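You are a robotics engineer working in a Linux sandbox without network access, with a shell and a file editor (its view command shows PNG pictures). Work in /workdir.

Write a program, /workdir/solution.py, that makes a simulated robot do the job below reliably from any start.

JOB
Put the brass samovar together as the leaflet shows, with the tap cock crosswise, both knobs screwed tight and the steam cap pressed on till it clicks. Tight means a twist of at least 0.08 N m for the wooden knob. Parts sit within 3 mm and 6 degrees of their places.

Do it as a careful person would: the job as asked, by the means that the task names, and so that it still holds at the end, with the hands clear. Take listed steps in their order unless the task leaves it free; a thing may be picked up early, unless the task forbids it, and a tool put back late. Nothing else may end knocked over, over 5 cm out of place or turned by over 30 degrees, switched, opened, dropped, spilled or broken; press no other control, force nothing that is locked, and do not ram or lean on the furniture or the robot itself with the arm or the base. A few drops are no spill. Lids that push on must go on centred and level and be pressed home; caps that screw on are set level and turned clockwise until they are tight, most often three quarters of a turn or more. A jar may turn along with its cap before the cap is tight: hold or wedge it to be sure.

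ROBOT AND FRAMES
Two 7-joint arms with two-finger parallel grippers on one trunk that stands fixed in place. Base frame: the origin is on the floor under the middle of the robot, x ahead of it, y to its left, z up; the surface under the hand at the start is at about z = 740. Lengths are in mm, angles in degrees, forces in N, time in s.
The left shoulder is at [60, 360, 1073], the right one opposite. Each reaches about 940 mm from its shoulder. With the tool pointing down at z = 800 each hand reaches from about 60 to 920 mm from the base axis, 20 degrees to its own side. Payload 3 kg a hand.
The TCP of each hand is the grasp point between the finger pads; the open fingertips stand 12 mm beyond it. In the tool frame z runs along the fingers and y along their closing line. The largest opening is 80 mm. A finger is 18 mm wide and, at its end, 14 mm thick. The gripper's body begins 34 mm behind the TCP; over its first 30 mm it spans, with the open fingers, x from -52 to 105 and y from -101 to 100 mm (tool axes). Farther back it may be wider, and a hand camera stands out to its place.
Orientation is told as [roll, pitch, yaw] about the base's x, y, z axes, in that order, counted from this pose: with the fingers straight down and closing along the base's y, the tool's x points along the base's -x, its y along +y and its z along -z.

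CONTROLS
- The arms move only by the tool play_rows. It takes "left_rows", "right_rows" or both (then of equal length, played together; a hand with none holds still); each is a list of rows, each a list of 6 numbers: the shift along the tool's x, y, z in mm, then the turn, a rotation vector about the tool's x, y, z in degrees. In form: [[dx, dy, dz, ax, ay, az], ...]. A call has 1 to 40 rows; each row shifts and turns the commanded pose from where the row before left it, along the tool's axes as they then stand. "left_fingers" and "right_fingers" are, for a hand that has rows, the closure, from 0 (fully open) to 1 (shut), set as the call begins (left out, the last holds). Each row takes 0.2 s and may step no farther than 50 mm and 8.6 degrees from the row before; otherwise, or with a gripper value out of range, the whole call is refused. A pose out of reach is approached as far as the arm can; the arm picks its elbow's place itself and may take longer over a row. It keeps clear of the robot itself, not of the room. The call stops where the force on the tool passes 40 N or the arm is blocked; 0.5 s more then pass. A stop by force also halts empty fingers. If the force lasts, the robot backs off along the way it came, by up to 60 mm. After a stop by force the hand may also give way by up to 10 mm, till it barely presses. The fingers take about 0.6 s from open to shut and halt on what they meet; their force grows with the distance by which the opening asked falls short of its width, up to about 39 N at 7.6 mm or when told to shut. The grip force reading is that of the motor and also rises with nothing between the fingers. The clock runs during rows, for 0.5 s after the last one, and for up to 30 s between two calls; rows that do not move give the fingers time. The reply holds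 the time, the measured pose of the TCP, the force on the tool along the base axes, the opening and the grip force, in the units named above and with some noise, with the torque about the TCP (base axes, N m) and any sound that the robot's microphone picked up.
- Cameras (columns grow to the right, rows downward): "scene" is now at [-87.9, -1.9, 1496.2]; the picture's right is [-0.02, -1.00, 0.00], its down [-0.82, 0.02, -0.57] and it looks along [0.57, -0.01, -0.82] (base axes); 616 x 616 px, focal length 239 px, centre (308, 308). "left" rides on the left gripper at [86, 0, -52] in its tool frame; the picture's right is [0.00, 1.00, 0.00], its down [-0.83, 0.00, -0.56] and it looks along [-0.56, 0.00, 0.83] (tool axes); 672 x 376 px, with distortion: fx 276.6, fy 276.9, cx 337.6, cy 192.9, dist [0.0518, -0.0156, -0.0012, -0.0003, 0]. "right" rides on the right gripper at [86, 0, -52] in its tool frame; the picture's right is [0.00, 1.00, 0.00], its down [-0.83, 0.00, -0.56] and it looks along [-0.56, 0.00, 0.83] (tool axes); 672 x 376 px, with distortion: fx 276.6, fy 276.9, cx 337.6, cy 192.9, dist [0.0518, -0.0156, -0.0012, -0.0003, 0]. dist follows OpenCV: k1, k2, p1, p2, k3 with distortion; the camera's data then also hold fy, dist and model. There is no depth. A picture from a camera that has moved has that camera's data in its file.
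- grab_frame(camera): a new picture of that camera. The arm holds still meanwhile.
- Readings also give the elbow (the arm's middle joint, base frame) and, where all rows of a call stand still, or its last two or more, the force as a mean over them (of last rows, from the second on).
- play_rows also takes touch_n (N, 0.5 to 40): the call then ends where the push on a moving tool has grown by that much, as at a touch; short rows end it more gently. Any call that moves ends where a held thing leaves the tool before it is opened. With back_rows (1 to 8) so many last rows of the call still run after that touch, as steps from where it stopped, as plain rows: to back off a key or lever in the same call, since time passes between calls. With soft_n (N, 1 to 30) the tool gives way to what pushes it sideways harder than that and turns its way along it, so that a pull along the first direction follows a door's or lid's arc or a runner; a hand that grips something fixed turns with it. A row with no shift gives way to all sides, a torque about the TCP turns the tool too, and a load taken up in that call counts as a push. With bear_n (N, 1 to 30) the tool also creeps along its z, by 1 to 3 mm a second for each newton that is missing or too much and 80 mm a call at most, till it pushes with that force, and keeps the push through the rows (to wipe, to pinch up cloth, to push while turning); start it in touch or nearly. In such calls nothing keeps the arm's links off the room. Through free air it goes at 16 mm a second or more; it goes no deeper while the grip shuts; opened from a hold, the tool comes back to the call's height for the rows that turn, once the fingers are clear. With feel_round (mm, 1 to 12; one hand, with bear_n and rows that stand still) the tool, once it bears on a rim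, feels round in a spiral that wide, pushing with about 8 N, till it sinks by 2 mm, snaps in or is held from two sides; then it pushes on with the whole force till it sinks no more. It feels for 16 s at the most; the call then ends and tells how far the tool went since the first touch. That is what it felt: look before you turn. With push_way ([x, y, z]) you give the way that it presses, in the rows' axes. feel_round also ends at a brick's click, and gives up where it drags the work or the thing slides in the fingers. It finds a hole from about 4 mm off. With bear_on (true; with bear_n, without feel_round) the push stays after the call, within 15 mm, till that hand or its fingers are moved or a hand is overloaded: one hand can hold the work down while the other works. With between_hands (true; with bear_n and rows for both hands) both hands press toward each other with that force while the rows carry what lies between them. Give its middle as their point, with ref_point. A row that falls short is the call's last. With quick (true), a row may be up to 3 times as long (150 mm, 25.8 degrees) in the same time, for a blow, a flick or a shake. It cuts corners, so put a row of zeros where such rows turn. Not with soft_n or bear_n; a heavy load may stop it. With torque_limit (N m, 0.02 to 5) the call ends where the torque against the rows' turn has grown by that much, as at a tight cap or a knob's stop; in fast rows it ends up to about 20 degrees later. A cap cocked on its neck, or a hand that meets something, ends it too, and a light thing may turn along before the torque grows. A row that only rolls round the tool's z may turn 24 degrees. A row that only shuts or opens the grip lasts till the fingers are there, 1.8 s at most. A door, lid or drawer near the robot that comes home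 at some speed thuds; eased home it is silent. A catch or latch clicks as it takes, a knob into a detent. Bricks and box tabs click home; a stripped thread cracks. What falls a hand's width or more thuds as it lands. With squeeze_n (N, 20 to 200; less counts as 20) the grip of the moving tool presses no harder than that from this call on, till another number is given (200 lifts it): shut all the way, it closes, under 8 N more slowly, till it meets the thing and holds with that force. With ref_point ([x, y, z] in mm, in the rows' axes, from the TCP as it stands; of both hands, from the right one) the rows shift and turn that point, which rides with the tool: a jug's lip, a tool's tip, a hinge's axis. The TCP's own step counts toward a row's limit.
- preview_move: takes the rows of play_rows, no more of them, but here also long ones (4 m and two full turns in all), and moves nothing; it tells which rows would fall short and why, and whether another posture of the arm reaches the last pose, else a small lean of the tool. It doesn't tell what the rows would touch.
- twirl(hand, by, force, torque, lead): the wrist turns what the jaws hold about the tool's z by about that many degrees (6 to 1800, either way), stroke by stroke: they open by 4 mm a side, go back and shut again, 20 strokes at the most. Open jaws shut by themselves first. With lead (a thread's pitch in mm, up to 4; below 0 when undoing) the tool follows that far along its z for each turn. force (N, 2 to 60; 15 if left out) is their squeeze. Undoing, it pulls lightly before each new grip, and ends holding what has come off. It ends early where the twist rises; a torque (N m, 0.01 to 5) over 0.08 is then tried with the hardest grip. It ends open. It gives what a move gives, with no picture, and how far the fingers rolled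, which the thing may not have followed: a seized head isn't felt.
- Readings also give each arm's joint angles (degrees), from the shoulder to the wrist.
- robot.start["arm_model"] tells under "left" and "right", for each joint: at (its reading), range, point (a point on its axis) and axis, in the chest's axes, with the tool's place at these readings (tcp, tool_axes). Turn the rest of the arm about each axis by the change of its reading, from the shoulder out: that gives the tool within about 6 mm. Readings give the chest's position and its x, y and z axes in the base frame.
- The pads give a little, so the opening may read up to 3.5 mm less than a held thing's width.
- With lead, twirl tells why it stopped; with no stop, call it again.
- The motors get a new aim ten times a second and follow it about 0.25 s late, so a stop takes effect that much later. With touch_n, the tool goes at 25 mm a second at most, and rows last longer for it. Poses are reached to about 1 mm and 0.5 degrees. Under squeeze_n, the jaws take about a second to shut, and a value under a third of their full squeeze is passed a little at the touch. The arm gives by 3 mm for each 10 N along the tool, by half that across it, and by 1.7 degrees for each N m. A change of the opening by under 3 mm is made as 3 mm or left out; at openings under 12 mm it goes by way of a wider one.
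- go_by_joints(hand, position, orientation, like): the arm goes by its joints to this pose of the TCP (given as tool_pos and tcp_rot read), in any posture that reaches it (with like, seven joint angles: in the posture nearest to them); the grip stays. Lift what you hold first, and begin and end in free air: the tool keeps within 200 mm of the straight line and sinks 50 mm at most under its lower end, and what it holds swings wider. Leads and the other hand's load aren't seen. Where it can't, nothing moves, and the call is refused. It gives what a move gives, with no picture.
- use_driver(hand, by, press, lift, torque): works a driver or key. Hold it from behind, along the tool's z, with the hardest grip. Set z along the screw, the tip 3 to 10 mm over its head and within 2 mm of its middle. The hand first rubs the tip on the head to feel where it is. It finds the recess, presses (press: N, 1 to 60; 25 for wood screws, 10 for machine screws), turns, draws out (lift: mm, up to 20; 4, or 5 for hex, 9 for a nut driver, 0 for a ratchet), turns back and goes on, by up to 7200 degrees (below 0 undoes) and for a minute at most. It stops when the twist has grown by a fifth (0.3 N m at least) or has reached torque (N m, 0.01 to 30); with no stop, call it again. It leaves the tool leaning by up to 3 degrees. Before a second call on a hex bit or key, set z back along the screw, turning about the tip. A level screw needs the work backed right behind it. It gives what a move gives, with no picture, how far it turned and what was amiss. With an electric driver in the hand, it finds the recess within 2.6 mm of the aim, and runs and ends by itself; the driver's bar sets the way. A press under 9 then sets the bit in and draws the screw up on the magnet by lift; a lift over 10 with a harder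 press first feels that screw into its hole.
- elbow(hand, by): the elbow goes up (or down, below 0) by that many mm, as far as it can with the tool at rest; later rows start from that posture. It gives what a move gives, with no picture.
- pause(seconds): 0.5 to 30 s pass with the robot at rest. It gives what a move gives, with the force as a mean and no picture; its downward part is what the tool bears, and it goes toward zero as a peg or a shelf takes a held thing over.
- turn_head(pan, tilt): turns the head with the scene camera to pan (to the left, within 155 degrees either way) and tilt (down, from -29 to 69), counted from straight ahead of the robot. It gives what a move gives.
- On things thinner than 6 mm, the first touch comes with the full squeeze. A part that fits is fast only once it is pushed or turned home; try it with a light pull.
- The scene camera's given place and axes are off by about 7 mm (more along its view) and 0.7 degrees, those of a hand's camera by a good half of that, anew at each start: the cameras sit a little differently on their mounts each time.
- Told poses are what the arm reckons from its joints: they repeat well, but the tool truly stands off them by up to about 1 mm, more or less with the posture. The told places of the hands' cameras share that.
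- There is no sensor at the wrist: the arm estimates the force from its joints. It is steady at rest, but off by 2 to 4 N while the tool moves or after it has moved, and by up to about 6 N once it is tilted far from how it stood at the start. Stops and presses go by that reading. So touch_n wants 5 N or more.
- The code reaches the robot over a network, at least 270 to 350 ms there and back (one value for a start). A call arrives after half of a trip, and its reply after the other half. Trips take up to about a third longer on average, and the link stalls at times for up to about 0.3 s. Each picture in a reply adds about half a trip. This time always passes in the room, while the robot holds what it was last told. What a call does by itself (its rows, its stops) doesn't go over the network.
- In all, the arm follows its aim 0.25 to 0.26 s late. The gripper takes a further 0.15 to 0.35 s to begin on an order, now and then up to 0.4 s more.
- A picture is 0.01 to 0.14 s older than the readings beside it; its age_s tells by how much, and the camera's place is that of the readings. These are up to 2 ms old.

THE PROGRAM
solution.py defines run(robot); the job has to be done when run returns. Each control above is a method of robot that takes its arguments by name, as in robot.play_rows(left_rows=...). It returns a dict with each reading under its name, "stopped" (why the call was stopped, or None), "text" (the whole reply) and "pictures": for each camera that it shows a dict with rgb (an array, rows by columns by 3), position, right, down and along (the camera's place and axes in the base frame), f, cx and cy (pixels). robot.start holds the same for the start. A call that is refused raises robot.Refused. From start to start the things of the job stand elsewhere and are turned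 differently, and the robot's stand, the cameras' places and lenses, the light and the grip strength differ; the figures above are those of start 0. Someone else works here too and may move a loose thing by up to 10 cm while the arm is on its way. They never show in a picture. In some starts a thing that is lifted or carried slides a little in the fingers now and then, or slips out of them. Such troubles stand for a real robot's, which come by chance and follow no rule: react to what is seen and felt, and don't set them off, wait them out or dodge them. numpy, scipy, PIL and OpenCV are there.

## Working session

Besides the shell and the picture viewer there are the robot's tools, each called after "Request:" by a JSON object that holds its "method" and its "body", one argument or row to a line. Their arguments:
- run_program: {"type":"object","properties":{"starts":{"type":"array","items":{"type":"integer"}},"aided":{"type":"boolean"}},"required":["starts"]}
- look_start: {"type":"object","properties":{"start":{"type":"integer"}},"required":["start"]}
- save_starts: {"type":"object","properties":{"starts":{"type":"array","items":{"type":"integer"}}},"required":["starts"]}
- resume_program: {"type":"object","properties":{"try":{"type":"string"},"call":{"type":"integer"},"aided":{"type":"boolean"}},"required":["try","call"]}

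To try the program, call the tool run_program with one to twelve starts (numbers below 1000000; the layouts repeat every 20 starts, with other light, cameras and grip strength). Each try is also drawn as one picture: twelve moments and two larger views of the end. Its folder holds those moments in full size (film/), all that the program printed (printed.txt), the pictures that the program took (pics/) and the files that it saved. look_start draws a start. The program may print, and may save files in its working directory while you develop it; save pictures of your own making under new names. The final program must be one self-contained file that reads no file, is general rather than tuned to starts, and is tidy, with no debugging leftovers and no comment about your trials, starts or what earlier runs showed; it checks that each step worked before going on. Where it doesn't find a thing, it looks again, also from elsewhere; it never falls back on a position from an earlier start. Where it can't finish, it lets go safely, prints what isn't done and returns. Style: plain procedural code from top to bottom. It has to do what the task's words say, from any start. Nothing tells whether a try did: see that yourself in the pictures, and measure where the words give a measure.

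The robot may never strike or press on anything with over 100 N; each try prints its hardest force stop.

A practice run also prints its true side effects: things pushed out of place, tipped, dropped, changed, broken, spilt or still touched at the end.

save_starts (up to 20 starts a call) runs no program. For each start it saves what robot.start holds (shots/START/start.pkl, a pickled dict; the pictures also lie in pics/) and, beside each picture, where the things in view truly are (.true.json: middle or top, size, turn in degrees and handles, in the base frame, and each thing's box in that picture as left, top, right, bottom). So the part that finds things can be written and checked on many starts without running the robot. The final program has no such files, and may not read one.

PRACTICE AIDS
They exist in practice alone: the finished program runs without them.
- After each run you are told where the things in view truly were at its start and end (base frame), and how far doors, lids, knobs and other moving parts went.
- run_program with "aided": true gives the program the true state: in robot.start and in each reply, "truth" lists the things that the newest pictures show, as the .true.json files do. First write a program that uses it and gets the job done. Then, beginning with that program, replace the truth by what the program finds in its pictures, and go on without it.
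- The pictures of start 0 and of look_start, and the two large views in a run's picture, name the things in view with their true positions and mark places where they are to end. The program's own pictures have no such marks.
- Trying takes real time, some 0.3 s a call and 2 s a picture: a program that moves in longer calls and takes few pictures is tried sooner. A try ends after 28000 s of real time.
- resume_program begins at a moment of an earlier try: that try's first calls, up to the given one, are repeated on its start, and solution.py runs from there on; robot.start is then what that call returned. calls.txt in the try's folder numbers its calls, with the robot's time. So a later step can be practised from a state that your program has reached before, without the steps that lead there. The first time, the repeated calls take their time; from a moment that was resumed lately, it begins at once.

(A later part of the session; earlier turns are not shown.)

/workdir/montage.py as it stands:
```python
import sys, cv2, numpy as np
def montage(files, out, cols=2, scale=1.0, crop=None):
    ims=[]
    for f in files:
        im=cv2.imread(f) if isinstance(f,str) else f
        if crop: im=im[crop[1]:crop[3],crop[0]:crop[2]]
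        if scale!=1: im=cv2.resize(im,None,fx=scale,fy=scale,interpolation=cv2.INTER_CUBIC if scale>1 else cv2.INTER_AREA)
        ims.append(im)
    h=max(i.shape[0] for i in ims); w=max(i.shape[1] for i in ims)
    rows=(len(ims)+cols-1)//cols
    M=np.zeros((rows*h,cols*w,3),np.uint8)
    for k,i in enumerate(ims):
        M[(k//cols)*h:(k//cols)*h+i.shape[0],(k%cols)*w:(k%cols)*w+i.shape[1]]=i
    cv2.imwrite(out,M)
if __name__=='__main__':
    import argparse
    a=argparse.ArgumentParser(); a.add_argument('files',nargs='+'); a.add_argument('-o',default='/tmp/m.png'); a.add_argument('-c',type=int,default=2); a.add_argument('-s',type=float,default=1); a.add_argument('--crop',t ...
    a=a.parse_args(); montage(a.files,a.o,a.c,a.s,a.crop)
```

```bash
cd /workdir; cat lg.sh; grep -E "TROUBLE|>rearrange|>fit|>take_stock|search foot|identify foot|<identify" runs/027_start165/log.txt | cut -c1-200 | tail -60
```

```text
#!/bin/bash
# lg.sh RUN from to : compact log between call numbers
awk -v a=$2 -v b=$3 '$2 ~ /^#[0-9]+$/ {n=substr($2,2)+0; if(n>=a&&n<=b)print}' runs/$1/log.txt | sed -E 's/ +/ /g; s/play_ //; s/the force on the tool changed by as much as was asked.*/TOUCH/; s/; the commanded pose.*//' | grep -v -E "check_hold|^ [0-9]+ #[0-9]+ search" | cut -c1-${4:-210}
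   172 #62   <identify <683.8 216.5 740.0 y99.8 l0.0>
   172 #62   <identify <534.5 -245.3 740.0 y0.0 l0.0>
   172 #62   >identify foot [8] {boiler:<683.8 216.5 740.0 y99.8 l0.0> lid:<534.5 -245.3 740.0 y0.0 l0.0>} arr(225, 390)
   172 #62    search foot ((0.50 <589.9 -19.3 740.0 y0.0 l0.0>))
   172 #62   <identify <591.3 -18.4 740.0 y0.0 l0.0>
   172 #62   <identify <366.3 -249.1 740.0 y-177.4 l0.0>
   172 #62   <identify <423.6 -443.1 740.0 y0.0 l0.0>
   172 #62   <identify <414.0 100.5 740.0 y0.0 l0.0>
   172 #62   <identify <586.3 -472.8 740.0 y0.0 l0.0>
   172 #62   <identify <375.7 176.1 740.0 y132.9 l0.0>
   172 #62   <identify <413.9 -52.1 751.2 y152.2 l88.0>
   172 #62   <identify <306.8 59.8 751.2 y-157.4 l88.0>
   172 #62   <identify <335.2 -11.3 748.0 y124.8 l90.0>
   172 #62   >rearrange knob 2
   212 #66     <identify <414.8 -52.4 751.2 y151.8 l88.0>
   293 #94    >identify foot (view view) {..} arr(225, 390) <591.3 -18.4 740.0 y0.0 l0.0>
   293 #94     search foot ((0.14 <592.0 -16.7 740.0 y0.0 l0.0>))
   293 #94    <identify <590.9 -17.8 740.0 y0.0 l0.0>
   318 #105  >fit grate
   337 #113    <identify <413.9 100.8 740.0 y0.0 l0.0>
   355 #120     !TROUBLE the left hand was stopped on its way (stopped in row 15 (left hand): the held thing left the tool; the commanded pose is now the measured one)
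   355 #120    !TROUBLE the left hand was stopped on its way (stopped in row 15 (left hand): the held thing left the tool; the commanded pose is now the measured one)
   355 #120   !TROUBLE the left hand was stopped on its way (stopped in row 15 (left hand): the held thing left the tool; the commanded pose is now the measured one)
   365 #123  >take_stock
   396 #141   <identify <534.5 -245.2 740.0 y0.0 l0.0>
   396 #141   >identify foot [8] {lid:<534.5 -245.2 740.0 y0.0 l0.0>} arr(225, 390)
   396 #141    search foot ((0.38 <617.9 39.3 740.0 y0.0 l0.0>))
   396 #141   <identify <620.3 39.5 740.0 y0.0 l0.0>
   396 #141   <identify <366.3 -249.1 740.0 y-177.4 l0.0>
   396 #141   <identify <423.6 -443.1 740.0 y0.0 l0.0>
   396 #141   <identify <586.4 -472.9 740.0 y0.0 l0.0>
   396 #141   <identify <375.6 176.2 740.0 y132.8 l0.0>
   396 #141   <identify <306.6 59.8 751.2 y-157.6 l88.0>
   396 #141   <identify <481.0 459.9 740.0 y0.8 l0.0>
   396 #141   <identify <335.2 -11.2 748.0 y125.5 l90.0>
   446 #159   <identify <534.8 -245.4 740.0 y0.0 l0.0>
   446 #159   >identify foot [16] {lid:<534.8 -245.4 740.0 y0.0 l0.0>} arr(225, 390)
   446 #159    search foot ((0.38 <621.2 38.6 740.0 y0.0 l0.0>))
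   446 #159   <identify <620.5 39.6 740.0 y0.0 l0.0>
   446 #159   <identify <366.3 -249.3 740.0 y-177.5 l0.0>
   446 #159   <identify <423.4 -443.2 740.0 y0.0 l0.0>
   446 #159   <identify <586.2 -473.0 740.0 y0.0 l0.0>
   446 #159   <identify <306.6 60.1 751.2 y-157.9 l88.0>
   446 #159   <identify <481.6 460.0 740.0 y0.7 l0.0>
   446 #159   <identify <335.2 -11.0 748.0 y126.0 l90.0>
   501 #178   <identify <683.5 216.8 740.0 y99.9 l0.0>
   501 #178   <identify <534.8 -245.2 740.0 y0.0 l0.0>
   501 #178   >identify foot [24] {boiler:<683.5 216.8 740.0 y99.9 l0.0> lid:<534.8 -245.2 740.0 y0.0 l0.0>} arr(225, 390)
   501 #178    search foot ((0.25 <624.5 39.3 740.0 y0.0 l0.0>) (0.06 <450.3 -471.0 740.0 y0.0 l0.0>))
   501 #178   <identify <366.4 -249.1 740.0 y-177.6 l0.0>
   501 #178   <identify <423.6 -443.2 740.0 y0.0 l0.0>
   501 #178   <identify <586.2 -472.9 740.0 y0.0 l0.0>
   501 #178   <identify <481.4 459.9 740.0 y-0.2 l0.0>
   501 #178   <identify <306.5 60.2 751.2 y-158.4 l88.0>
   501 #178   <identify <335.2 -11.0 748.0 y126.0 l90.0>
   533 #179  >take_stock
   563 #197   <identify <534.7 -245.1 740.0 y0.0 l0.0>
   563 #197   >identify foot [8] {lid:<534.7 -245.1 740.0 y0.0 l0.0>} arr(225, 390)
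   563 #197    search foot ((0.40 <617.9 39.3 740.0 y0.0 l0.0>))
   563 #197   <identify <620.3 39.6 740.0 y0.0 l0.0>
```

```bash
cd /workdir && grep -E "TROUBLE|>rearrange|>fit|>take_stock|>hand_over|>set_aside|>pick|>set_down" runs/027_start170/log.txt | cut -c1-200 | tail -50; cat v1.py; cat dev.py
```

```text
   315 #108    >set_down left <610.5 283.6 751.2 y-120.0 l88.0>
   340 #116   >pick left foot <0.0 0.0 51.0 y165.0 l10.0> 72
   354 #122   >set_down left <620.0 20.0 740.0 y-30.0 l0.0>
   365 #126  >fit grate
   385 #134   >pick left grate <0.0 0.0 20.0 y-165.0 l0.0> 14.60
   399 #140    !TROUBLE the left hand was stopped (stopped in row 4 (left hand): the held thing left the tool; the commanded pose is now the measured one)
   399 #140   !TROUBLE the left hand was stopped (stopped in row 4 (left hand): the held thing left the tool; the commanded pose is now the measured one)
   410 #144  >take_stock
   440 #162  >fit grate
   488 #170   >pick left grate <0.0 0.0 20.0 y-165.0 l0.0> 14.60
   518 #183  >fit boiler
   538 #191   >pick left boiler <0.0 0.0 153.0 y-105.0 l0.0> 47
   577 #207  >fit cock
   607 #217   >pick right cock <0.0 0.0 46.0 y180.0 l25.0> 37
   651 #239  >fit lid
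   672 #247   >pick right lid <0.0 0.0 31.0 y-0.0 l0.0> 55.60
   687 #254     !TROUBLE the right hand was stopped on its way (stopped in row 3 (right hand): the held thing left the tool; the commanded pose is now the measured one)
   687 #254    !TROUBLE the right hand was stopped on its way (stopped in row 3 (right hand): the held thing left the tool; the commanded pose is now the measured one)
   687 #254   !TROUBLE the right hand was stopped on its way (stopped in row 3 (right hand): the held thing left the tool; the commanded pose is now the measured one)
   695 #257  >take_stock
   726 #275  >fit lid
   771 #283   >pick right lid <0.0 0.0 31.0 y-0.0 l0.0> 55.60
   817 #300  >fit knob 1
   817 #300   >rearrange knob 1
   828 #304    >pick right knob 1 <-3.9 0.7 17.2 y-100.0 l88.0> 34
   844 #310    >set_down right <640.0 -441.0 751.2 y90.0 l88.0>
   857 #314   >rearrange knob 1
   867 #318    >pick right knob 1 <-2.5 0.0 2.0 y0.0 l90.0> 13
   879 #324    >hand_over right
   926 #339    >set_aside left
   926 #339     >set_down left <620.0 440.0 740.0 y120.0 l0.0> 9
   963 #352   >pick left knob 1 <0.0 0.0 31.0 y15.0 l0.0> 19.20
   966 #354     !TROUBLE the knob 1 is no longer where it was seen
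   966 #354    !TROUBLE the knob 1 is no longer where it was seen
   966 #354   !TROUBLE the knob 1 is no longer where it was seen
   975 #357  >take_stock
  1112 #411  >fit knob 1
  1112 #411   !TROUBLE the knob 1 is not to be found
  1142 #412  >take_stock
  1284 #468  >fit knob 1
  1284 #468   !TROUBLE the knob 1 is not to be found
  1315 #469  >take_stock
  1456 #525  >fit knob 1
  1456 #525   !TROUBLE the knob 1 is not to be found
  1485 #526  >take_stock
  1627 #583  >fit knob 1
  1627 #583   !TROUBLE the knob 1 is not to be found
  1658 #584  >take_stock
  1792 #639  >fit knob 1
  1792 #639   !TROUBLE the knob 1 is not to be found
from dev import *
run=sys.argv[1]; M=metas(run); ims=[]
for i in map(int,sys.argv[2:]):
    m=M[i]; v=view_of(run,m)
    im=cv2.rotate(np.ascontiguousarray(v['picture']['rgb'][:,:,::-1]),cv2.ROTATE_180); cv2.putText(im,f"{i} {m['tag'][-50:]}",(3,14),0,0.45,(0,255,255),1)
    ims.append(im)
while len(ims)%2: ims.append(0*ims[0])
cv2.imwrite('/tmp/m.png',np.vstack([np.hstack(ims[i:i+2]) for i in range(0,len(ims),2)]))
import pickle,time,sys,glob
from core import *
from montage import montage
np.set_printoptions(precision=2,suppress=True,linewidth=200)
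NAMES={'samovar foot':'foot','fire grate':'grate','samovar boiler':'boiler','tap cock':'cock','samovar lid':'lid','samovar crown':'crown','small teapot':'teapot','small teapot lid':'teapot lid','wooden knob':'knob','steam cap':'cap'}
def true_pose(t):
    k=NAMES[t['name']]; c=np.array(t['centre']); yaw=t['yaw']; z=t['foot_top_z'][0]
    if k in LYING and t['tilt']>45:
        return shift(*c)@turn(z=yaw)@turn(y=t['tilt'])@shift(z=-t['size'][2]/2)
    off,d={'boiler':(-40.3,-90),'lid':(0,-90),'cock':(0,90),'teapot':(0,270)}.get(k,(0,0))
    T=shift(c[0],c[1],c[2]-t['size'][2]/2)@turn(z=yaw+d)@shift(x=off)
    return T@shift(y=3.7) if k=='teapot' else T
def truths(lists):
    out={}
    for l in lists:
        for t in l or []:
            if t['name'] in NAMES:
                k=NAMES[t['name']]; T=true_pose(t)
                if k=='knob':
                    k='knob 1' if 'knob 1' not in out or length(out['knob 1'][:3,3]-T[:3,3])<8 else 'knob 2'
                out[k]=T
    return out
def old_tool(s): return s['tool'] if 'tool' in s else np.vstack([np.c_[s['pose'][1],s['pose'][0]],[0,0,0,1]])
def load(f):
    sh=pickle.load(open(f,'rb')); vs=[]
    for s in sh:
        w=s.get('width', s['r'][s['h']+'_opening'] if 'r' in s else 80)
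        v=make_view(s['h'],s['pic'],w); v['tag']=s['tag']; v['truth']=s.get('truth'); vs.append(v)
    return vs
def draw(view,poses,parts=None,scale=2,crop=None,reach=3,label='',txt='',fingers=False):
    im=cv2.resize(np.ascontiguousarray(view['picture']['rgb'][:,:,::-1]),None,fx=scale,fy=scale,interpolation=cv2.INTER_CUBIC)
    allp=[]
    for p in parts or poses:
        st=outline(view,p,poses,label)
        for c,P,uv,n in st:
            allp.append(uv)
            for q in (uv+.5)*scale-.5: cv2.circle(im,tuple(int(round(v)) for v in q),1 if scale>1.5 else 0,(0,255,0),-1)
        if reach:
            P,uv,n=find_edges(view,st,reach)
            for q in (uv+.5)*scale-.5: cv2.circle(im,tuple(int(round(v)) for v in q),1 if scale>3 else 0,(255,0,255),-1)
    if fingers:
        m=cv2.resize(cover(view,view['fingers']),None,fx=scale,fy=scale); cs,_=cv2.findContours((m>.5).astype(np.uint8),0,1); cv2.drawContours(im,cs,-1,(0,255,255),1)
    if crop:
        c=(np.vstack(allp).min(0)+np.vstack(allp).max(0))/2*scale if allp else np.array([336,188.])*scale
        im=cv2.getRectSubPix(im,(crop,crop),tuple(np.round(c)+.5))
    im=cv2.rotate(im,cv2.ROTATE_180); cv2.putText(im,txt,(3,14),0,0.45,(0,255,255),1)
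    return im
def yaw_of(k,T): return bearing(T[:3,2]) if k in LYING and lean_of(T)>45 else bearing(T[:3,0])
def diff(k,T,G):
    m=[0,0,{'knob':17,'cap':11}.get(k,0)]
    d=apply(T,m)-apply(G,m); y=wrap(yaw_of(k,T)-yaw_of(k,G))
    if k=='cock': y=wrap(2*y)/2
    if k in('foot','grate','crown','teapot lid'): y=0
    return np.r_[d,y]
import os
def metas(run):
    M=pickle.load(open(f'runs/{run}/meta.pkl','rb')); fs=sorted((f for f in glob.glob(f'runs/{run}/pics/*.png') if not os.path.basename(f).startswith('000')),key=lambda f:int(os.path.basename(f).split('_')[0]))
    for m,f in zip(M,fs[-len(M):]): m['file']=f
    return M
def view_of(run,m,load=False):
    pic=dict(m['pic']); pic['rgb']=cv2.imread(m['file'])[:,:,::-1]
    v=make_view(m['h'],pic,m['width'])
    for d,k in ((POSE,'POSE'),(HELD,'HELD'),(MOUNT,'MOUNT')): d.clear(); d.update(m[k])
    FITTED.clear(); FITTED.update(m['FITTED'])
    if load and m['h'] in HELD: p,hold=HELD[m['h']]; v['fingers']+=pieces_of({p:m['tool']@hold})
    v['truth']=m['truth']; v['tag']=m['tag']
    return v
```

```bash
cd /workdir && ./lg.sh 027_start165 123 141 200 | grep -E "snap|search|identify|refine" | head -70; grep -E "search boiler" runs/027_start165/log.txt | cut -c1-200
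```

```text
 368 #125 snap 38 left
 371 #127 snap 39 left
 375 #129 snap 40 left
 378 #131 snap 41 left
 384 #134 snap 42 right
 387 #136 snap 43 right
 390 #138 snap 44 right
 393 #140 snap 45 right
 396 #141 >identify boiler [8] {} arr(225, 390)
 396 #141 >identify lid [8] {} arr(225, 390)
 396 #141 refine 6 lid 0.86 <534.5 -245.2 739.9 y0.0 l0.0> d[-1.2 -1.2 -0.1]
 396 #141 <identify <534.5 -245.2 740.0 y0.0 l0.0>
 396 #141 >identify foot [8] {lid:<534.5 -245.2 740.0 y0.0 l0.0>} arr(225, 390)
 396 #141 refine 6 foot 0.89 <620.3 39.5 739.9 y0.0 l0.0> d[ 2.4 0.2 -0.1]
 396 #141 <identify <620.3 39.5 740.0 y0.0 l0.0>
 396 #141 >identify teapot [8] {lid:<534.5 -245.2 740.0 y0.0 l0.0> foot:<620.3 39.5 740.0 y0.0 l0.0>} arr(225, 390)
 396 #141 refine 6 teapot 0.80 <366.3 -249.1 741.5 y-177.4 l0.0> d[ 1.1 -1.1 1.5]
 396 #141 refine 6 teapot 0.65 <366.4 -249.1 741.5 y4.1 l0.0> d[ 1.2 -1.1 1.5]
 396 #141 refine 6 teapot 0.30 <340.1 -238.2 756.6 y40.1 l57.0> d[ 2.6 2.1 -2.3]
 396 #141 refine 6 teapot 0.24 <393.1 -260.0 758.9 y-138.9 l57.0> d[-1. 0.8 -0. ]
 396 #141 refine 6 teapot 0.33 <389.1 -231.0 756.9 y-23.8 l57.0> d[-0.8 -1.9 -2. ]
 396 #141 refine 6 teapot 0.24 <344.8 -267.1 758.7 y155.9 l57.0> d[ 1. 0.7 -0.3]
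 396 #141 refine 6 teapot 0.24 <337.8 -259.5 792.3 y163.6 l62.0> d[ 1.7 0.8 -2.1]
 396 #141 refine 6 teapot 0.19 <395.4 -239.0 794.2 y-18.0 l62.0> d[-0.3 -0.4 -0.2]
 396 #141 refine 6 teapot 0.24 <396.7 -252.2 791.8 y-149.5 l62.0> d[-1.6 -4.8 -2.6]
 396 #141 refine 6 teapot 0.23 <336.7 -244.6 793.7 y29.2 l62.0> d[ 1.7 2.8 -0.7]
 396 #141 <identify <366.3 -249.1 740.0 y-177.4 l0.0>
 396 #141 >identify block [8] {..} arr(225, 390)
 396 #141 >identify crown [8] {..} arr(225, 390)
 396 #141 refine 6 crown 0.91 <423.6 -443.1 740.3 y0.0 l0.0> d[-0.3 0.6 0.3]
 396 #141 refine 6 crown 0.66 <424.4 -443.7 780.7 y0.4 l0.0> d[ 0.5 -0.1 1.1]
 396 #141 refine 6 crown 0.67 <424.4 -443.7 780.8 y-136.8 l0.0> d[ 0.6 -0.1 1. ]
 396 #141 refine 6 crown 0.91 <423.6 -443.0 740.4 y140.0 l0.0> d[-0.2 0.5 0.2]
 396 #141 <identify <423.6 -443.1 740.0 y0.0 l0.0>
 396 #141 >identify teapot lid [8] {..} arr(225, 390)
 396 #141 refine 6 teapot lid 0.83 <586.4 -472.9 740.4 y0.0 l0.0> d[0.6 0.5 0.4]
 396 #141 <identify <586.4 -472.9 740.0 y0.0 l0.0>
 396 #141 >identify cock [8] {..} arr(225, 390)
 396 #141 refine 6 cock 0.83 <375.6 176.2 739.7 y132.8 l0.0> d[-0.4 0.2 -0.3]
 396 #141 <identify <375.6 176.2 740.0 y132.8 l0.0>
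 396 #141 >identify knob 2 [8] {..} arr(225, 390)
 396 #141 refine 6 knob 2 0.66 <481.0 459.9 740.4 y0.8 l0.0> d[-0.2 -1.3 0.4]
 396 #141 refine 6 knob 2 0.86 <306.6 59.8 751.8 y-157.6 l88.0> d[ 0.2 -0.4 0.6]
 396 #141 refine 6 knob 2 0.34 <339.9 71.0 753.0 y13.6 l88.0> d[ 1.3 -0.9 1.8]
 396 #141 refine 6 knob 2 0.31 <320.7 19.8 750.8 y116.8 l88.0> d[ 1.9 3.6 -0.4]
 396 #141 refine 6 knob 2 0.39 <334.9 -11.7 751.2 y-57.4 l88.0> d[-1. 1.8 0. ]
 396 #141 refine 6 knob 2 0.66 <307.0 59.8 747.8 y22.9 l79.5> d[ 0.4 -0.5 0.8]
 396 #141 refine 6 knob 2 0.37 <337.8 74.1 747.9 y-160.8 l79.5> d[-0.6 2.2 0.8]
 396 #141 refine 6 knob 2 0.32 <320.6 18.1 745.8 y-60.4 l79.5> d[ 1.6 2.2 -1.2]
 396 #141 refine 6 knob 2 0.44 <335.1 -11.7 747.4 y122.8 l79.5> d[-0.7 1.6 0.4]
 396 #141 refine 6 knob 2 0.37 <329.7 -4.4 774.0 y-140.6 l0.0> d[ 0.2 -0.4 -0.3]
 396 #141 refine 6 knob 2 0.41 <483.6 460.9 774.6 y-160.1 l0.0> d[-0.4 0.6 0.3]
 396 #141 <identify <306.6 59.8 751.2 y-157.6 l88.0>
 396 #141 >identify knob 1 [8] {..} arr(225, 390)
 396 #141 refine 6 knob 1 0.66 <481.0 459.9 740.4 y0.8 l0.0> d[-0.2 -1.3 0.4]
 396 #141 refine 6 knob 1 0.31 <320.7 19.8 750.8 y116.8 l88.0> d[ 1.9 3.6 -0.4]
 396 #141 refine 6 knob 1 0.39 <334.9 -11.7 751.2 y-57.4 l88.0> d[-1. 1.8 0. ]
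 396 #141 refine 6 knob 1 0.32 <320.6 18.1 745.8 y-60.4 l79.5> d[ 1.6 2.2 -1.2]
 396 #141 refine 6 knob 1 0.44 <335.1 -11.7 747.4 y122.8 l79.5> d[-0.7 1.6 0.4]
 396 #141 refine 6 knob 1 0.37 <329.7 -4.4 774.0 y-140.6 l0.0> d[ 0.2 -0.4 -0.3]
 396 #141 refine 6 knob 1 0.41 <483.6 460.9 774.6 y-160.1 l0.0> d[-0.4 0.6 0.3]
 396 #141 <identify <481.0 459.9 740.0 y0.8 l0.0>
 396 #141 >identify cap [8] {..} arr(225, 390)
 396 #141 refine 6 cap 0.59 <331.3 -4.3 741.3 y-0.9 l0.0> d[-0.7 2.1 1.3]
 396 #141 refine 6 cap 0.79 <335.2 -11.2 749.5 y125.5 l90.0> d[1.7 0.3 1.5]
 396 #141 refine 6 cap 0.55 <325.6 3.5 749.9 y-58.4 l90.0> d[ 3.6 -4.9 1.9]
 396 #141 <identify <335.2 -11.2 748.0 y125.5 l90.0>
    31 #19   search boiler ((0.11 <681.9 219.0 740.0 y-80.0 l0.0>))
    31 #19    search boiler ((0.13 <677.9 215.2 740.0 y-80.0 l0.0>))
   172 #62    search boiler ((0.14 <685.9 215.2 740.0 y-80.0 l0.0>))
   396 #141    search boiler ((0.10 <681.9 215.0 740.0 y96.0 l0.0>))
   446 #159    search boiler ((0.12 <681.9 216.0 740.0 y-80.0 l0.0>))
   501 #178    search boiler ((0.13 <681.9 219.4 740.0 y96.0 l0.0>))
   563 #197    search boiler ((0.11 <681.9 215.0 740.0 y96.0 l0.0>))
```

```bash
cd /workdir && ./lg.sh 027_start170 339 375 200 | grep -v -E "^ [0-9]+ #375.*(boiler|lid|teapot|crown|cock|grate)" | head -90; grep -E "search knob" runs/027_start170/log.txt | awk '$1>960' | cut -c1-220 | head -30
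```

```text
 926 #339 . r 31 {'right_fingers': 0.0} <432.2 -520.2 1081.0 y-179.8 l0.2> F [ 0.2 0.6 -0.3] o 79.6 j [-24, 0, -24] -24 
 926 #339 >set_aside left
 926 #339 >set_down left <620.0 440.0 740.0 y120.0 l0.0> 9
 929 #340 . l 12 <619.7 440.5 806.1 y120.3 l0.3> F [1.5 1. 0. ] o 19.3 j [27, -34, -92] -68 
 929 #340 >lower left <620.0 440.0 740.0 y120.0 l0.0>
 934 #341 . l 22 {'touch_n': 6} <620.5 439.8 771.4 y120.0 l0.1> F [1.1 1.1 1. ] o 19.3 j [24, -30, -93] -68 {'stopped': "stopped in row 20 (left hand): TOUCH
 934 #341 <lower 0.37
 934 #341 >release left
 936 #342 . l 2 {'left_fingers': 0.5962500000000001} <620.5 439.9 771.4 y120.0 l0.1> F [1.1 1.1 1. ] o 32.4 j [24, -30, -94] -68 
 938 #343 . l 5 <619.9 439.9 816.1 y120.0 l0.1> F [-0.3 1.2 -2. ] o 32.4 j [27, -34, -90] -68 
 938 #343 >find_seat left knob 1
 943 #344 . l 19 {'left_fingers': 0.0} <624.2 -38.5 1005.3 y54.7 l0.0> F [ 0.2 0.4 -1.5] o 80.0 j [54, -24, -97] -90 
 943 #345 snap 100 left
 949 #346 . l 24 {'left_fingers': 0.0} <624.4 -38.3 1004.8 y-125.2 l0.1> F [ 0.9 0.8 -0.9] o 80.0 j [74, -52, 72] 90 
 951 #347 . elbow l 0 {'by': 26.424688146823883} <624.6 -38.1 1005.2 y-125.2 l0.1> F [ 0.7 0.4 -2. ] o 80.0 j [59, -30, 80] 90 
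 951 #348 snap 101 left
 951 #348 refine 2 lid 0.82 <621.2 17.9 913.3 y-177.2 l0.0> d[-0.5 -1.2 0.3]
 951 #348 refine 2 ('stud 1',) lid 0.82 <621.2 17.6 912.9 y-177.2 l0.0> d[ 0.1 -0.3 -0.4]
 951 #348 <find_seat <624.1 -40.3 924.0 y-177.2 l0.0>
 951 #348 >locate left knob 1
 956 #349 . l 18 {'left_fingers': 0.0} <618.8 440.2 844.5 y-81.8 l0.2> F [-0.2 0.1 -0.8] o 80.0 j [32, -39, 69] 90 
 956 #350 snap 102 left
 963 #351 . l 24 {'left_fingers': 0.0} <620.1 439.9 844.0 y98.3 l0.4> F [ 0.2 -0.3 -0.4] o 80.0 j [-2, -6, -93] -90 
 963 #352 snap 103 left
 963 #352 >identify knob 1 (view view) {..} arr(225, 390) <620.0 440.0 740.0 y120.0 l0.0>
 963 #352 refine 2 knob 1 0.79 <619.9 440.4 740.5 y-2.2 l0.0> d[-0.1 0.4 0.5]
 963 #352 refine 2 knob 1 0.79 <619.9 440.4 740.5 y117.8 l0.0> d[-0.1 0.4 0.5]
 963 #352 <identify <619.9 440.4 740.0 y117.8 l0.0>
 963 #352 >pick left knob 1 <0.0 0.0 31.0 y15.0 l0.0> 19.20
 963 #352 >grasp left knob 1 <0.0 0.0 31.0 y15.0 l0.0> 19.20
 966 #353 . l 7 {'left_fingers': 0.5974999999999999} <620.4 440.6 826.2 y132.8 l0.2> F [ 0.7 1.1 -0.4] o 31.8 j [3, -11, -62] -55 
 966 #354 snap 104 left
 966 #354 refine 1 knob 1 0.00 <619.9 440.4 740.0 y117.8 l0.0> d[0. 0. 0.]
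 966 #354 !TROUBLE the knob 1 is no longer where it was seen
 966 #354 !TROUBLE the knob 1 is no longer where it was seen
 966 #354 !TROUBLE the knob 1 is no longer where it was seen
 966 #354 >let_go
 970 #355 . pause r 0 {'seconds': 1.5} <432.2 -520.2 1081.0 y-179.7 l0.2> F [0. 0.4 0.8] o 79.6 j [-24, 0, -24] -24 
 972 #356 . l 7 <620.1 440.4 881.2 y132.8 l0.1> F [-0.1 0.8 -1.3] o 31.8 j [4, -12, -60] -55 
 975 #357 . l 12 {'left_fingers': 0.0} <429.8 520.1 1079.6 y179.9 l0.2> F [ 0.5 -0.5 -0.1] o 80.0 j [-4, -18, -16] -24 
 975 #357 >take_stock
 979 #358 . l 12 {'left_fingers': 0.0} <429.4 130.0 1074.8 y179.8 l9.9> F [ 0.6 -0.1 -0.5] o 80.0 j [17, 12, 25] 29 
 979 #359 snap 105 left
 982 #360 . l 6 {'left_fingers': 0.0} <630.3 130.2 1074.0 y-179.8 l5.2> F [-0.3 0.4 -0.5] o 80.0 j [13, 9, 22] 21 
 982 #361 snap 106 left
 985 #362 . l 9 {'left_fingers': 0.0} <630.0 420.3 1074.4 y-179.7 l5.1> F [ 0. -0.7 -0.2] o 80.0 j [-4, -2, -6] -6 
 985 #363 snap 107 left
 988 #364 . l 6 {'left_fingers': 0.0} <430.1 420.2 1074.6 y179.8 l9.7> F [ 1.1 0.7 -0.5] o 80.0 j [-5, -3, -7] -9 
 988 #365 snap 108 left
 990 #366 . l 5 {'left_fingers': 0.0} <430.1 520.2 1079.7 y-179.9 l0.3> F [-1.4 -0.3 -0.7] o 80.0 j [-10, -12, -18] -23 
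 994 #367 . r 12 {'right_fingers': 0.0} <430.0 -129.7 1075.0 y180.0 l10.0> F [-0.9 -0.2 0.7] o 79.6 j [-2, 30, 21] 29 
 994 #368 snap 109 right
 996 #369 . r 6 {'right_fingers': 0.0} <630.1 -130.1 1074.4 y-179.9 l5.1> F [-0.3 1. 0.9] o 79.6 j [-4, 28, 26] 21 
 996 #370 snap 110 right
 1000 #371 . r 9 {'right_fingers': 0.0} <630.1 -420.4 1075.4 y180.0 l5.0> F [-1. -0.1 0.5] o 79.6 j [-20, 15, -4] -6 
 1000 #372 snap 111 right
 1003 #373 . r 6 {'right_fingers': 0.0} <429.7 -420.0 1074.5 y-179.8 l9.7> F [-0.4 -0.6 0.4] o 79.6 j [-26, 16, -14] -8 
 1003 #374 snap 112 right
 1005 #375 . r 5 {'right_fingers': 0.0} <429.8 -520.1 1080.1 y-179.9 l0.2> F [-0.1 0.1 0.6] o 79.6 j [-30, 6, -26] -23 
 1005 #375 >find_samovar [8]
 1005 #375 <identify <429.2 -303.4 740.0 y-25.6 l0.0>
 1005 #375 >identify block [8] {..} arr(225, 390)
 1005 #375 refine 6 block 0.69 <479.9 400.4 739.5 y-1.8 l0.0> d[-0.7 0.4 -0.5]
 1005 #375 <identify <479.9 400.4 740.0 y-1.8 l0.0>
 1005 #375 <identify <561.7 -353.1 740.0 y0.0 l0.0>
 1005 #375 <identify <789.6 -319.7 740.0 y0.0 l0.0>
 1005 #375 >identify knob 2 [8] {..} arr(225, 390)
 1005 #375 refine 6 knob 2 0.80 <612.5 281.0 751.7 y-119.9 l88.0> d[-0.7 -0.1 0.5]
 1005 #375 refine 6 knob 2 0.44 <629.4 312.3 752.6 y66.0 l88.0> d[-1. 1.5 1.4]
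 1005 #375 refine 6 knob 2 0.73 <612.8 280.8 747.4 y61.0 l79.5> d[-0.6 -0.5 0.3]
 1005 #375 refine 6 knob 2 0.49 <629.7 310.9 748.3 y-114.8 l79.5> d[-0.6 0.4 1.3]
 1005 #375 <identify <612.5 281.0 751.2 y-119.9 l88.0>
 1005 #375 >identify knob 1 [8] {..} arr(225, 390)
 1005 #375 refine 6 knob 1 0.30 <545.5 312.9 739.9 y-0.5 l0.0> d[ 0.2 -0.1 -0.1]
 1005 #375 refine 6 knob 1 0.41 <537.7 315.7 747.2 y-24.8 l79.5> d[ 1.2 -0.2 0.2]
 1005 #375 refine 6 knob 1 0.29 <569.9 307.0 747.3 y167.7 l79.5> d[1.7 2.7 0.3]
 1005 #375 refine 6 knob 1 0.38 <546.2 312.9 776.8 y-139.7 l0.0> d[ 0.9 -0.4 2.5]
 1005 #375 >identify cap [8] {..} arr(225, 390)
 1005 #375 refine 6 cap 0.46 <546.1 312.4 742.2 y-0.7 l0.0> d[-1.4 0.4 2.2]
 1005 #375 refine 6 cap 0.54 <690.4 459.2 741.6 y-0.2 l0.0> d[-1.6 0.4 1.6]
 1005 #375 refine 6 cap 0.77 <537.5 315.8 748.5 y-24.9 l90.0> d[1.2 1.5 0.5]
 1005 #375 refine 6 cap 0.55 <554.2 308.4 748.6 y157.4 l90.0> d[-3.7 2. 0.6]
 1005 #375 <identify <537.5 315.8 748.0 y-24.9 l90.0>
   963 #352     search knob 1 ((0.40 <620.0 440.0 740.0 y0.0 l0.0>))
   963 #352     search knob 1 ((0.14 <622.0 426.3 751.2 y-80.0 l88.0>) (0.11 <614.2 475.2 751.2 y100.0 l88.0>))
   963 #352     search knob 1 ((0.16 <630.6 428.8 747.0 y120.0 l79.5>))
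   963 #352     search knob 1 ((0.18 <622.5 441.2 774.3 y-140.0 l0.0>) (0.12 <618.8 451.5 774.3 y-160.0 l0.0>))
  1005 #375    search knob 2 ((0.38 <545.2 313.0 740.0 y0.0 l0.0>) (0.23 <687.8 458.5 740.0 y0.0 l0.0>) (0.22 <617.2 289.8 740.0 y0.0 l0.0>))
  1005 #375    search knob 2 ((0.69 <613.3 281.1 751.2 y-120.0 l88.0>) (0.29 <554.3 308.0 751.2 y-20.0 l88.0>) (0.27 <677.5 482.7 751.2 y120.0 l88.0>))
  1005 #375    search knob 2 ((0.67 <613.4 281.3 747.0 y60.0 l79.5>) (0.35 <536.4 315.9 747.0 y-20.0 l79.5>) (0.26 <677.7 482.4 747.0 y-60.0 l79.5>))
  1005 #375    search knob 2 ((0.38 <545.2 313.2 774.3 y-140.0 l0.0>) (0.34 <625.2 301.2 774.3 y-140.0 l0.0>) (0.26 <689.5 458.8 774.3 y-160.0 l0.0>))
  1005 #375    search knob 1 ((0.38 <545.2 313.0 740.0 y0.0 l0.0>) (0.23 <687.8 458.5 740.0 y0.0 l0.0>))
  1005 #375    search knob 1 ((0.29 <554.3 308.0 751.2 y-20.0 l88.0>) (0.27 <677.5 482.7 751.2 y120.0 l88.0>))
  1005 #375    search knob 1 ((0.35 <536.4 315.9 747.0 y-20.0 l79.5>) (0.26 <677.7 482.4 747.0 y-60.0 l79.5>))
  1005 #375    search knob 1 ((0.38 <545.2 313.2 774.3 y-140.0 l0.0>) (0.26 <689.5 458.8 774.3 y-160.0 l0.0>))
  1056 #393    search knob 2 ((0.35 <545.2 313.2 740.0 y0.0 l0.0>) (0.33 <685.2 458.5 740.0 y0.0 l0.0>) (0.26 <622.2 306.0 740.0 y0.0 l0.0>))
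  1056 #393    search knob 2 ((0.68 <613.3 281.1 751.2 y-120.0 l88.0>) (0.29 <554.8 304.8 751.2 y-40.0 l88.0>) (0.24 <713.5 458.8 751.2 y-0.0 l88.0>))
  1056 #393    search knob 2 ((0.67 <613.4 281.3 747.0 y60.0 l79.5>) (0.30 <553.3 305.0 747.0 y140.0 l79.5>) (0.22 <677.7 438.8 747.0 y60.0 l79.5>))
  1056 #393    search knob 2 ((0.36 <688.2 458.8 774.3 y-140.0 l0.0>) (0.35 <546.5 312.0 774.3 y180.0 l0.0>) (0.34 <625.2 301.2 774.3 y-140.0 l0.0>))
  1056 #393    search knob 1 ((0.35 <545.2 313.2 740.0 y0.0 l0.0>) (0.33 <685.2 458.5 740.0 y0.0 l0.0>))
  1056 #393    search knob 1 ((0.29 <554.8 304.8 751.2 y-40.0 l88.0>) (0.24 <713.5 458.8 751.2 y-0.0 l88.0>))
  1056 #393    search knob 1 ((0.30 <553.3 305.0 747.0 y140.0 l79.5>) (0.22 <677.7 438.8 747.0 y60.0 l79.5>))
  1056 #393    search knob 1 ((0.36 <688.2 458.8 774.3 y-140.0 l0.0>) (0.35 <546.5 312.0 774.3 y180.0 l0.0>))
  1112 #411    search knob 2 ((0.39 <685.2 458.5 740.0 y0.0 l0.0>) (0.34 <545.2 313.0 740.0 y0.0 l0.0>) (0.34 <623.5 304.8 740.0 y0.0 l0.0>))
  1112 #411    search knob 2 ((0.69 <613.3 281.1 751.2 y-120.0 l88.0>) (0.38 <631.5 308.9 751.2 y60.0 l88.0>) (0.29 <554.8 304.8 751.2 y-40.0 l88.0>) (0.23 <712.3 466.5 751.2 y20.0 l88.0>))
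  1112 #411    search knob 2 ((0.71 <613.4 281.3 747.0 y60.0 l79.5>) (0.39 <631.3 308.7 747.0 y-120.0 l79.5>) (0.30 <553.3 305.0 747.0 y140.0 l79.5>) (0.27 <665.8 458.7 747.0 y0.0 l79.5>))
  1112 #411    search knob 2 ((0.43 <688.2 458.8 774.3 y-140.0 l0.0>) (0.38 <625.2 302.5 774.3 y-140.0 l0.0>) (0.35 <546.5 312.0 774.3 y180.0 l0.0>) (0.27 <615.8 291.2 774.3 y180.0 l0.0>))
  1112 #411    search knob 1 ((0.39 <685.2 458.5 740.0 y0.0 l0.0>) (0.34 <545.2 313.0 740.0 y0.0 l0.0>))
  1112 #411    search knob 1 ((0.29 <554.8 304.8 751.2 y-40.0 l88.0>) (0.23 <712.3 466.5 751.2 y20.0 l88.0>))
  1112 #411    search knob 1 ((0.30 <553.3 305.0 747.0 y140.0 l79.5>) (0.27 <665.8 458.7 747.0 y0.0 l79.5>))
  1112 #411    search knob 1 ((0.43 <688.2 458.8 774.3 y-140.0 l0.0>) (0.35 <546.5 312.0 774.3 y180.0 l0.0>))
  1174 #431    search knob 2 ((0.40 <545.0 313.0 740.0 y0.0 l0.0>) (0.23 <621.2 293.5 740.0 y0.0 l0.0>) (0.23 <686.5 458.5 740.0 y0.0 l0.0>))
  1174 #431    search knob 2 ((0.67 <613.3 281.1 751.2 y-120.0 l88.0>) (0.29 <554.3 308.0 751.2 y-20.0 l88.0>) (0.26 <677.5 482.7 751.2 y120.0 l88.0>))
```

```bash
cd /workdir && python3 v1.py 027_start165 38 39 40 41 42 43 && cp /tmp/m.png /tmp/m165.png && python3 v1.py 027_start170 104 105 106 107 108 109 && cp /tmp/m.png /tmp/m170.png
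```

```text
(no output)
```

View /tmp/m165.png

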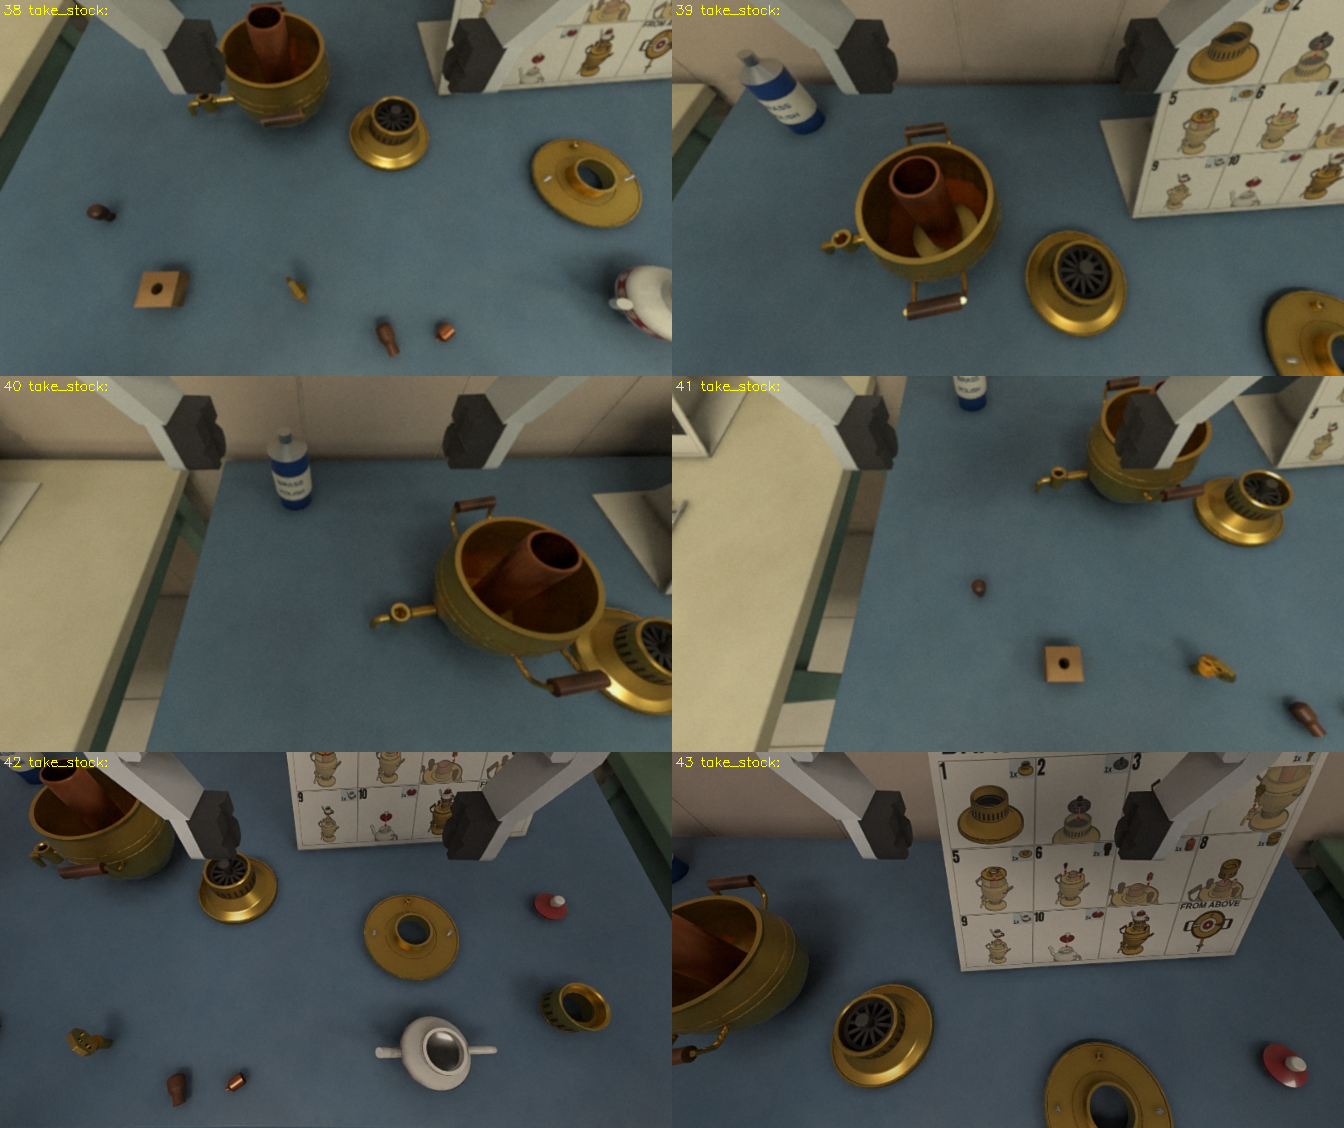

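View /tmp/m170.png

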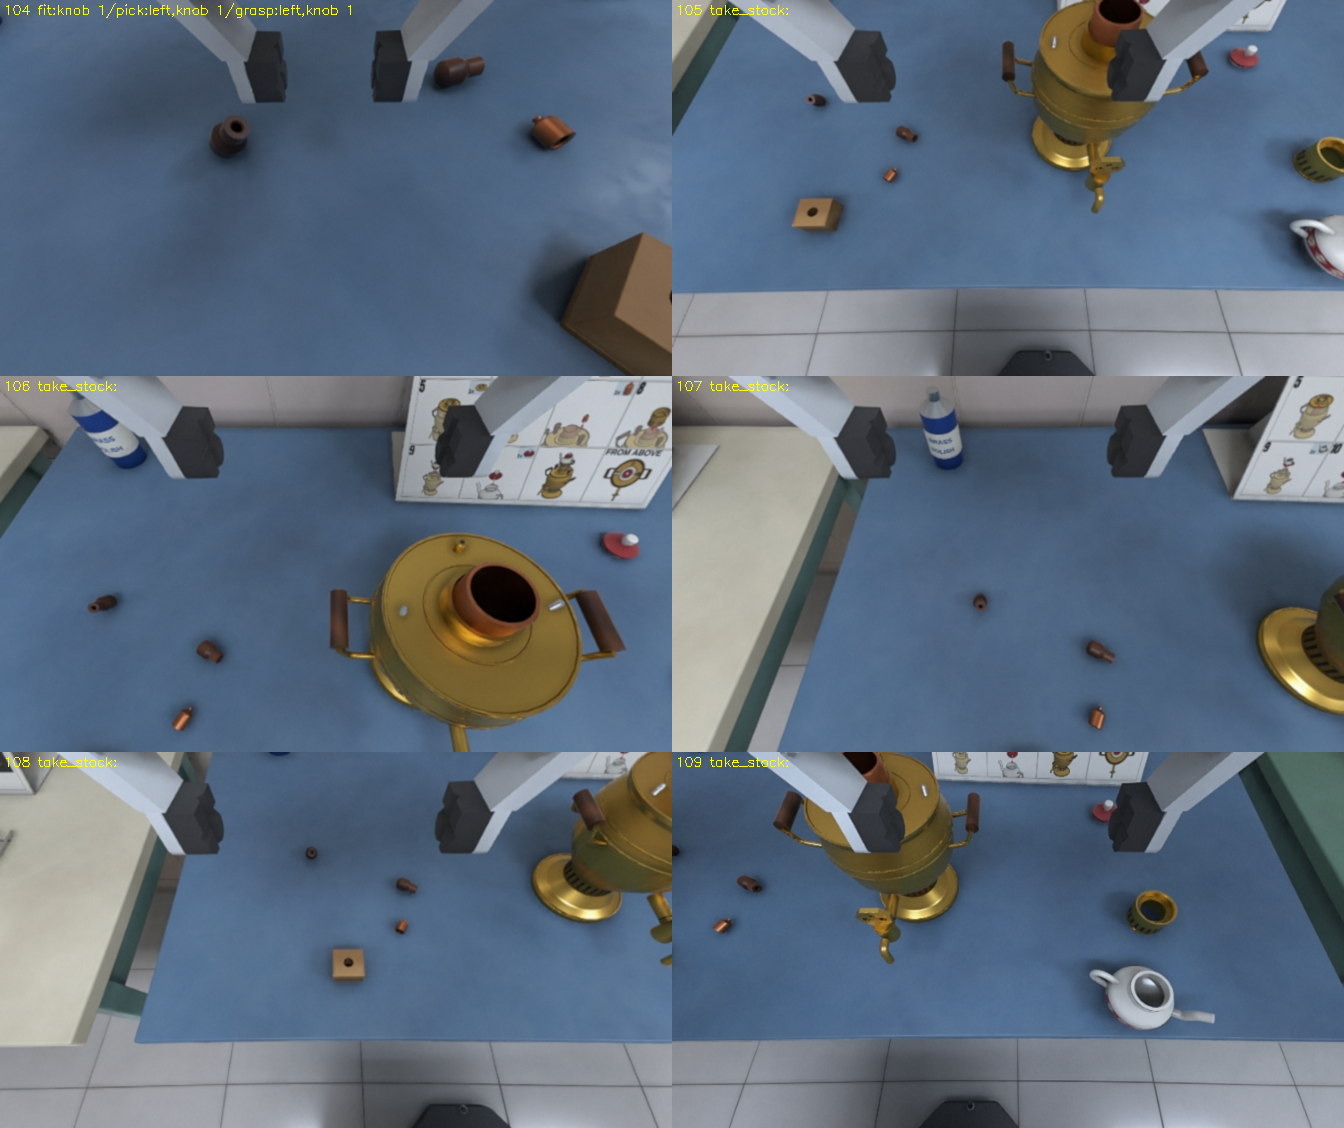

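```bash
cd /workdir && cat t18.py; cat t11.py; ls runs | sed 's/_start.*//' | uniq -c | tr '\n' ' '; python3 t18.py $(ls runs | grep -E "^(016|017|019|020|021|027)") 2>&1 | tail -60
```

```text
# slip outcomes
from dev import *
import re
for run in sys.argv[1:]:
    L=open(f'runs/{run}/log.txt').read().split('\n'); 
    try: M=pickle.load(open(f'runs/{run}/meta.pkl','rb'))
    except Exception: continue
    part=None
    for l in L:
        m=re.search(r'>(?:pick|grasp) (left|right) ([a-z]+(?: lid| 1| 2)?)',l)
        if m: part=m.group(2)
        if 'left the tool' in l and 'TROUBLE' not in l and 'play' in l:
            n=int(re.search(r'#(\d+)',l).group(1)); pos=re.search(r'<([^>]*)>',l).group(1)
            out=[]
            for mm in M:
                if mm['n']>n and mm['n']<n+25:
                    for t in mm['truth'] or []:
                        if NAMES.get(t['name'])==kind(part):
                            s=(*np.round(t['centre']).astype(int).tolist(),int(t['tilt']))
                            if not any(max(abs(np.subtract(s,o)))<3 for o in out): out.append(s)
            print(run,n,part,'|',pos,'|',out)
# offline check of the first survey
from dev import *
import core
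for s in range(int(sys.argv[1]),int(sys.argv[2])):
    vs=load(f'runs/012_start{s}/shots.pkl'); MOUNT.clear(); POSE.clear(); FITTED.clear(); STEPS[:]=["grate"]; sv=vs[:8]
    G=truths(v['truth'] for v in vs); t=time.time()
    ROOM['top']=table_top(sv); ROOM['clutter']=np.zeros((0,4))
    for part in ('boiler','lid','foot'):
        POSE.update({part: pose for _, pose in search(part, UPRIGHT, sv, standing(), ROOM['top'])[:1]})
    calibrate(sv)
    sh={}
    _f=core.fit_on_table
    def f(part,*a):
        r=_f(part,*a); sh[part]=max(sh.get(part,0),r[1]); return r
    core.fit_on_table=f
    find_parts(sv); core.fit_on_table=_f
    out=[]
    for p in LARGEST_FIRST:
        if p not in POSE: out.append(f'{p} MISSING {sh.get(p,0):.2f}'); continue
        if p=='block': continue
        g=G[p] if kind(p)!='knob' else min((G['knob 1'],G['knob 2']),key=lambda g:length(g[:3,3]-POSE[p][:3,3]))
        d=diff(kind(p),POSE[p],g)
        if p=='lid': d[3]=0
        bad=length(d[:2])>7 or abs(d[3])>12 or abs(POSE[p][2,2]-g[2,2])>0.5
        if bad or sh[p]<(0.65 if kind(p) in LYING else 0.5): out.append(f'{p} {sh[p]:.2f}'+(f' BAD {d.round()} {POSE[p][2,2]:.1f}' if bad else ''))
    print(s,f'{time.time()-t:.0f}s','|'.join(out),flush=True)
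      1 002       1 003       1 004       1 005       1 006       1 007       1 008       1 009       1 010       1 011      12 012       4 013       1 014       4 015      12 016      12 017       1 018       1 019       1 020      12 021      12 022      10 023       6 024       1 025       6 026      12 027 016_start113 163 boiler | 614.9 501.2 1010.3 y-86.9 l0.3 | [(632, 559, 824, 0)]
016_start114 66 knob 1 | 458.4 -459.9 782.2 y-179.9 l0.2 | [(471, -436, 758, 180), (425, 234, 751, 92)]
016_start114 238 knob 1 | 433.7 229.9 879.7 y-165.3 l8.9 | [(471, -436, 758, 180), (538, 326, 751, 92)]
016_start121 119 grate | 409.6 246.2 785.2 y180.0 l0.1 | [(410, 248, 753, 0)]
016_start121 404 cap | 427.9 427.3 778.6 y154.7 l0.1 | [(427, 434, 748, 89)]
017_start124 565 cap | 517.9 232.3 899.2 y-56.6 l29.7 | [(406, 298, 748, 89)]
017_start129 94 crown | 600.7 -142.2 798.9 y-134.9 l0.2 | [(600, -141, 760, 0)]
017_start129 187 grate | 595.4 247.0 856.6 y180.0 l0.1 | [(598, 245, 753, 0)]
017_start129 389 knob 2 | 673.4 376.7 970.0 y-174.2 l56.1 | [(623, -79, 942, 0), (767, 332, 751, 92)]
017_start135 264 knob 2 | 539.2 280.1 881.3 y89.8 l44.8 | [(544, 158, 750, 79), (624, -79, 942, 0)]
Traceback (most recent call last):
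  File "/workdir/t18.py", line 5, in <module>
    L=open(f'runs/{run}/log.txt').read().split('\n');
      ~~~~^^^^^^^^^^^^^^^^^^^^^^^
FileNotFoundError: [Errno 2] No such file or directory: 'runs/019_start132/log.txt'
```

```bash
cd /workdir && for p in boiler lid foot teapot block crown grate "teapot lid" cock "knob 2" "knob 1" cap; do echo -n "$p: "; for r in $(ls runs | grep -E "^(017|021|026|027)"); do grep -E "search $p \(" runs/$r/log.txt | awk '$2=="#19" || $2=="#20" || $2=="#21"|| $2=="#18"' | grep -oE "\(\(0\.[0-9]+" | tr -d '(' | sort -r | head -1; done | sort | head -12 | tr '\n' ' '; echo; done
```

```text
boiler: 0.13 0.23 0.24 0.24 0.28 0.29 0.31 0.32 0.32 0.33 0.34 0.35 
lid: 0.57 0.62 0.64 0.64 0.67 0.68 0.71 0.72 0.72 0.72 0.72 0.74 
foot: 0.56 0.66 0.67 0.67 0.70 0.70 0.73 0.73 0.75 0.75 0.76 0.76 
teapot: 0.43 0.43 0.43 0.44 0.45 0.46 0.47 0.47 0.48 0.48 0.50 0.51 
block: 0.09 0.25 0.33 0.33 0.52 0.53 0.54 0.56 0.58 0.58 0.58 0.60 
crown: 0.48 0.51 0.52 0.53 0.55 0.55 0.56 0.56 0.57 0.60 0.61 0.61 
grate: 0.78 0.81 0.84 0.84 0.85 0.87 0.87 0.89 0.91 0.91 0.91 0.91 
teapot lid: 0.61 0.61 0.61 0.64 0.65 0.65 0.66 0.66 0.66 0.66 0.67 0.67 
cock: 0.42 0.45 0.51 0.52 0.54 0.55 0.55 0.55 0.56 0.56 0.57 0.58 
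knob 2: 0.55 0.57 0.59 0.62 0.64 0.65 0.68 0.70 0.70 0.72 0.73 0.73 
knob 1: 0.40 0.45 0.49 0.50 0.56 0.57 0.58 0.59 0.60 0.64 0.65 0.65 
cap: 0.52 0.54 0.56 0.59 0.62 0.62 0.63 0.63 0.64 0.64 0.64 0.65 
```

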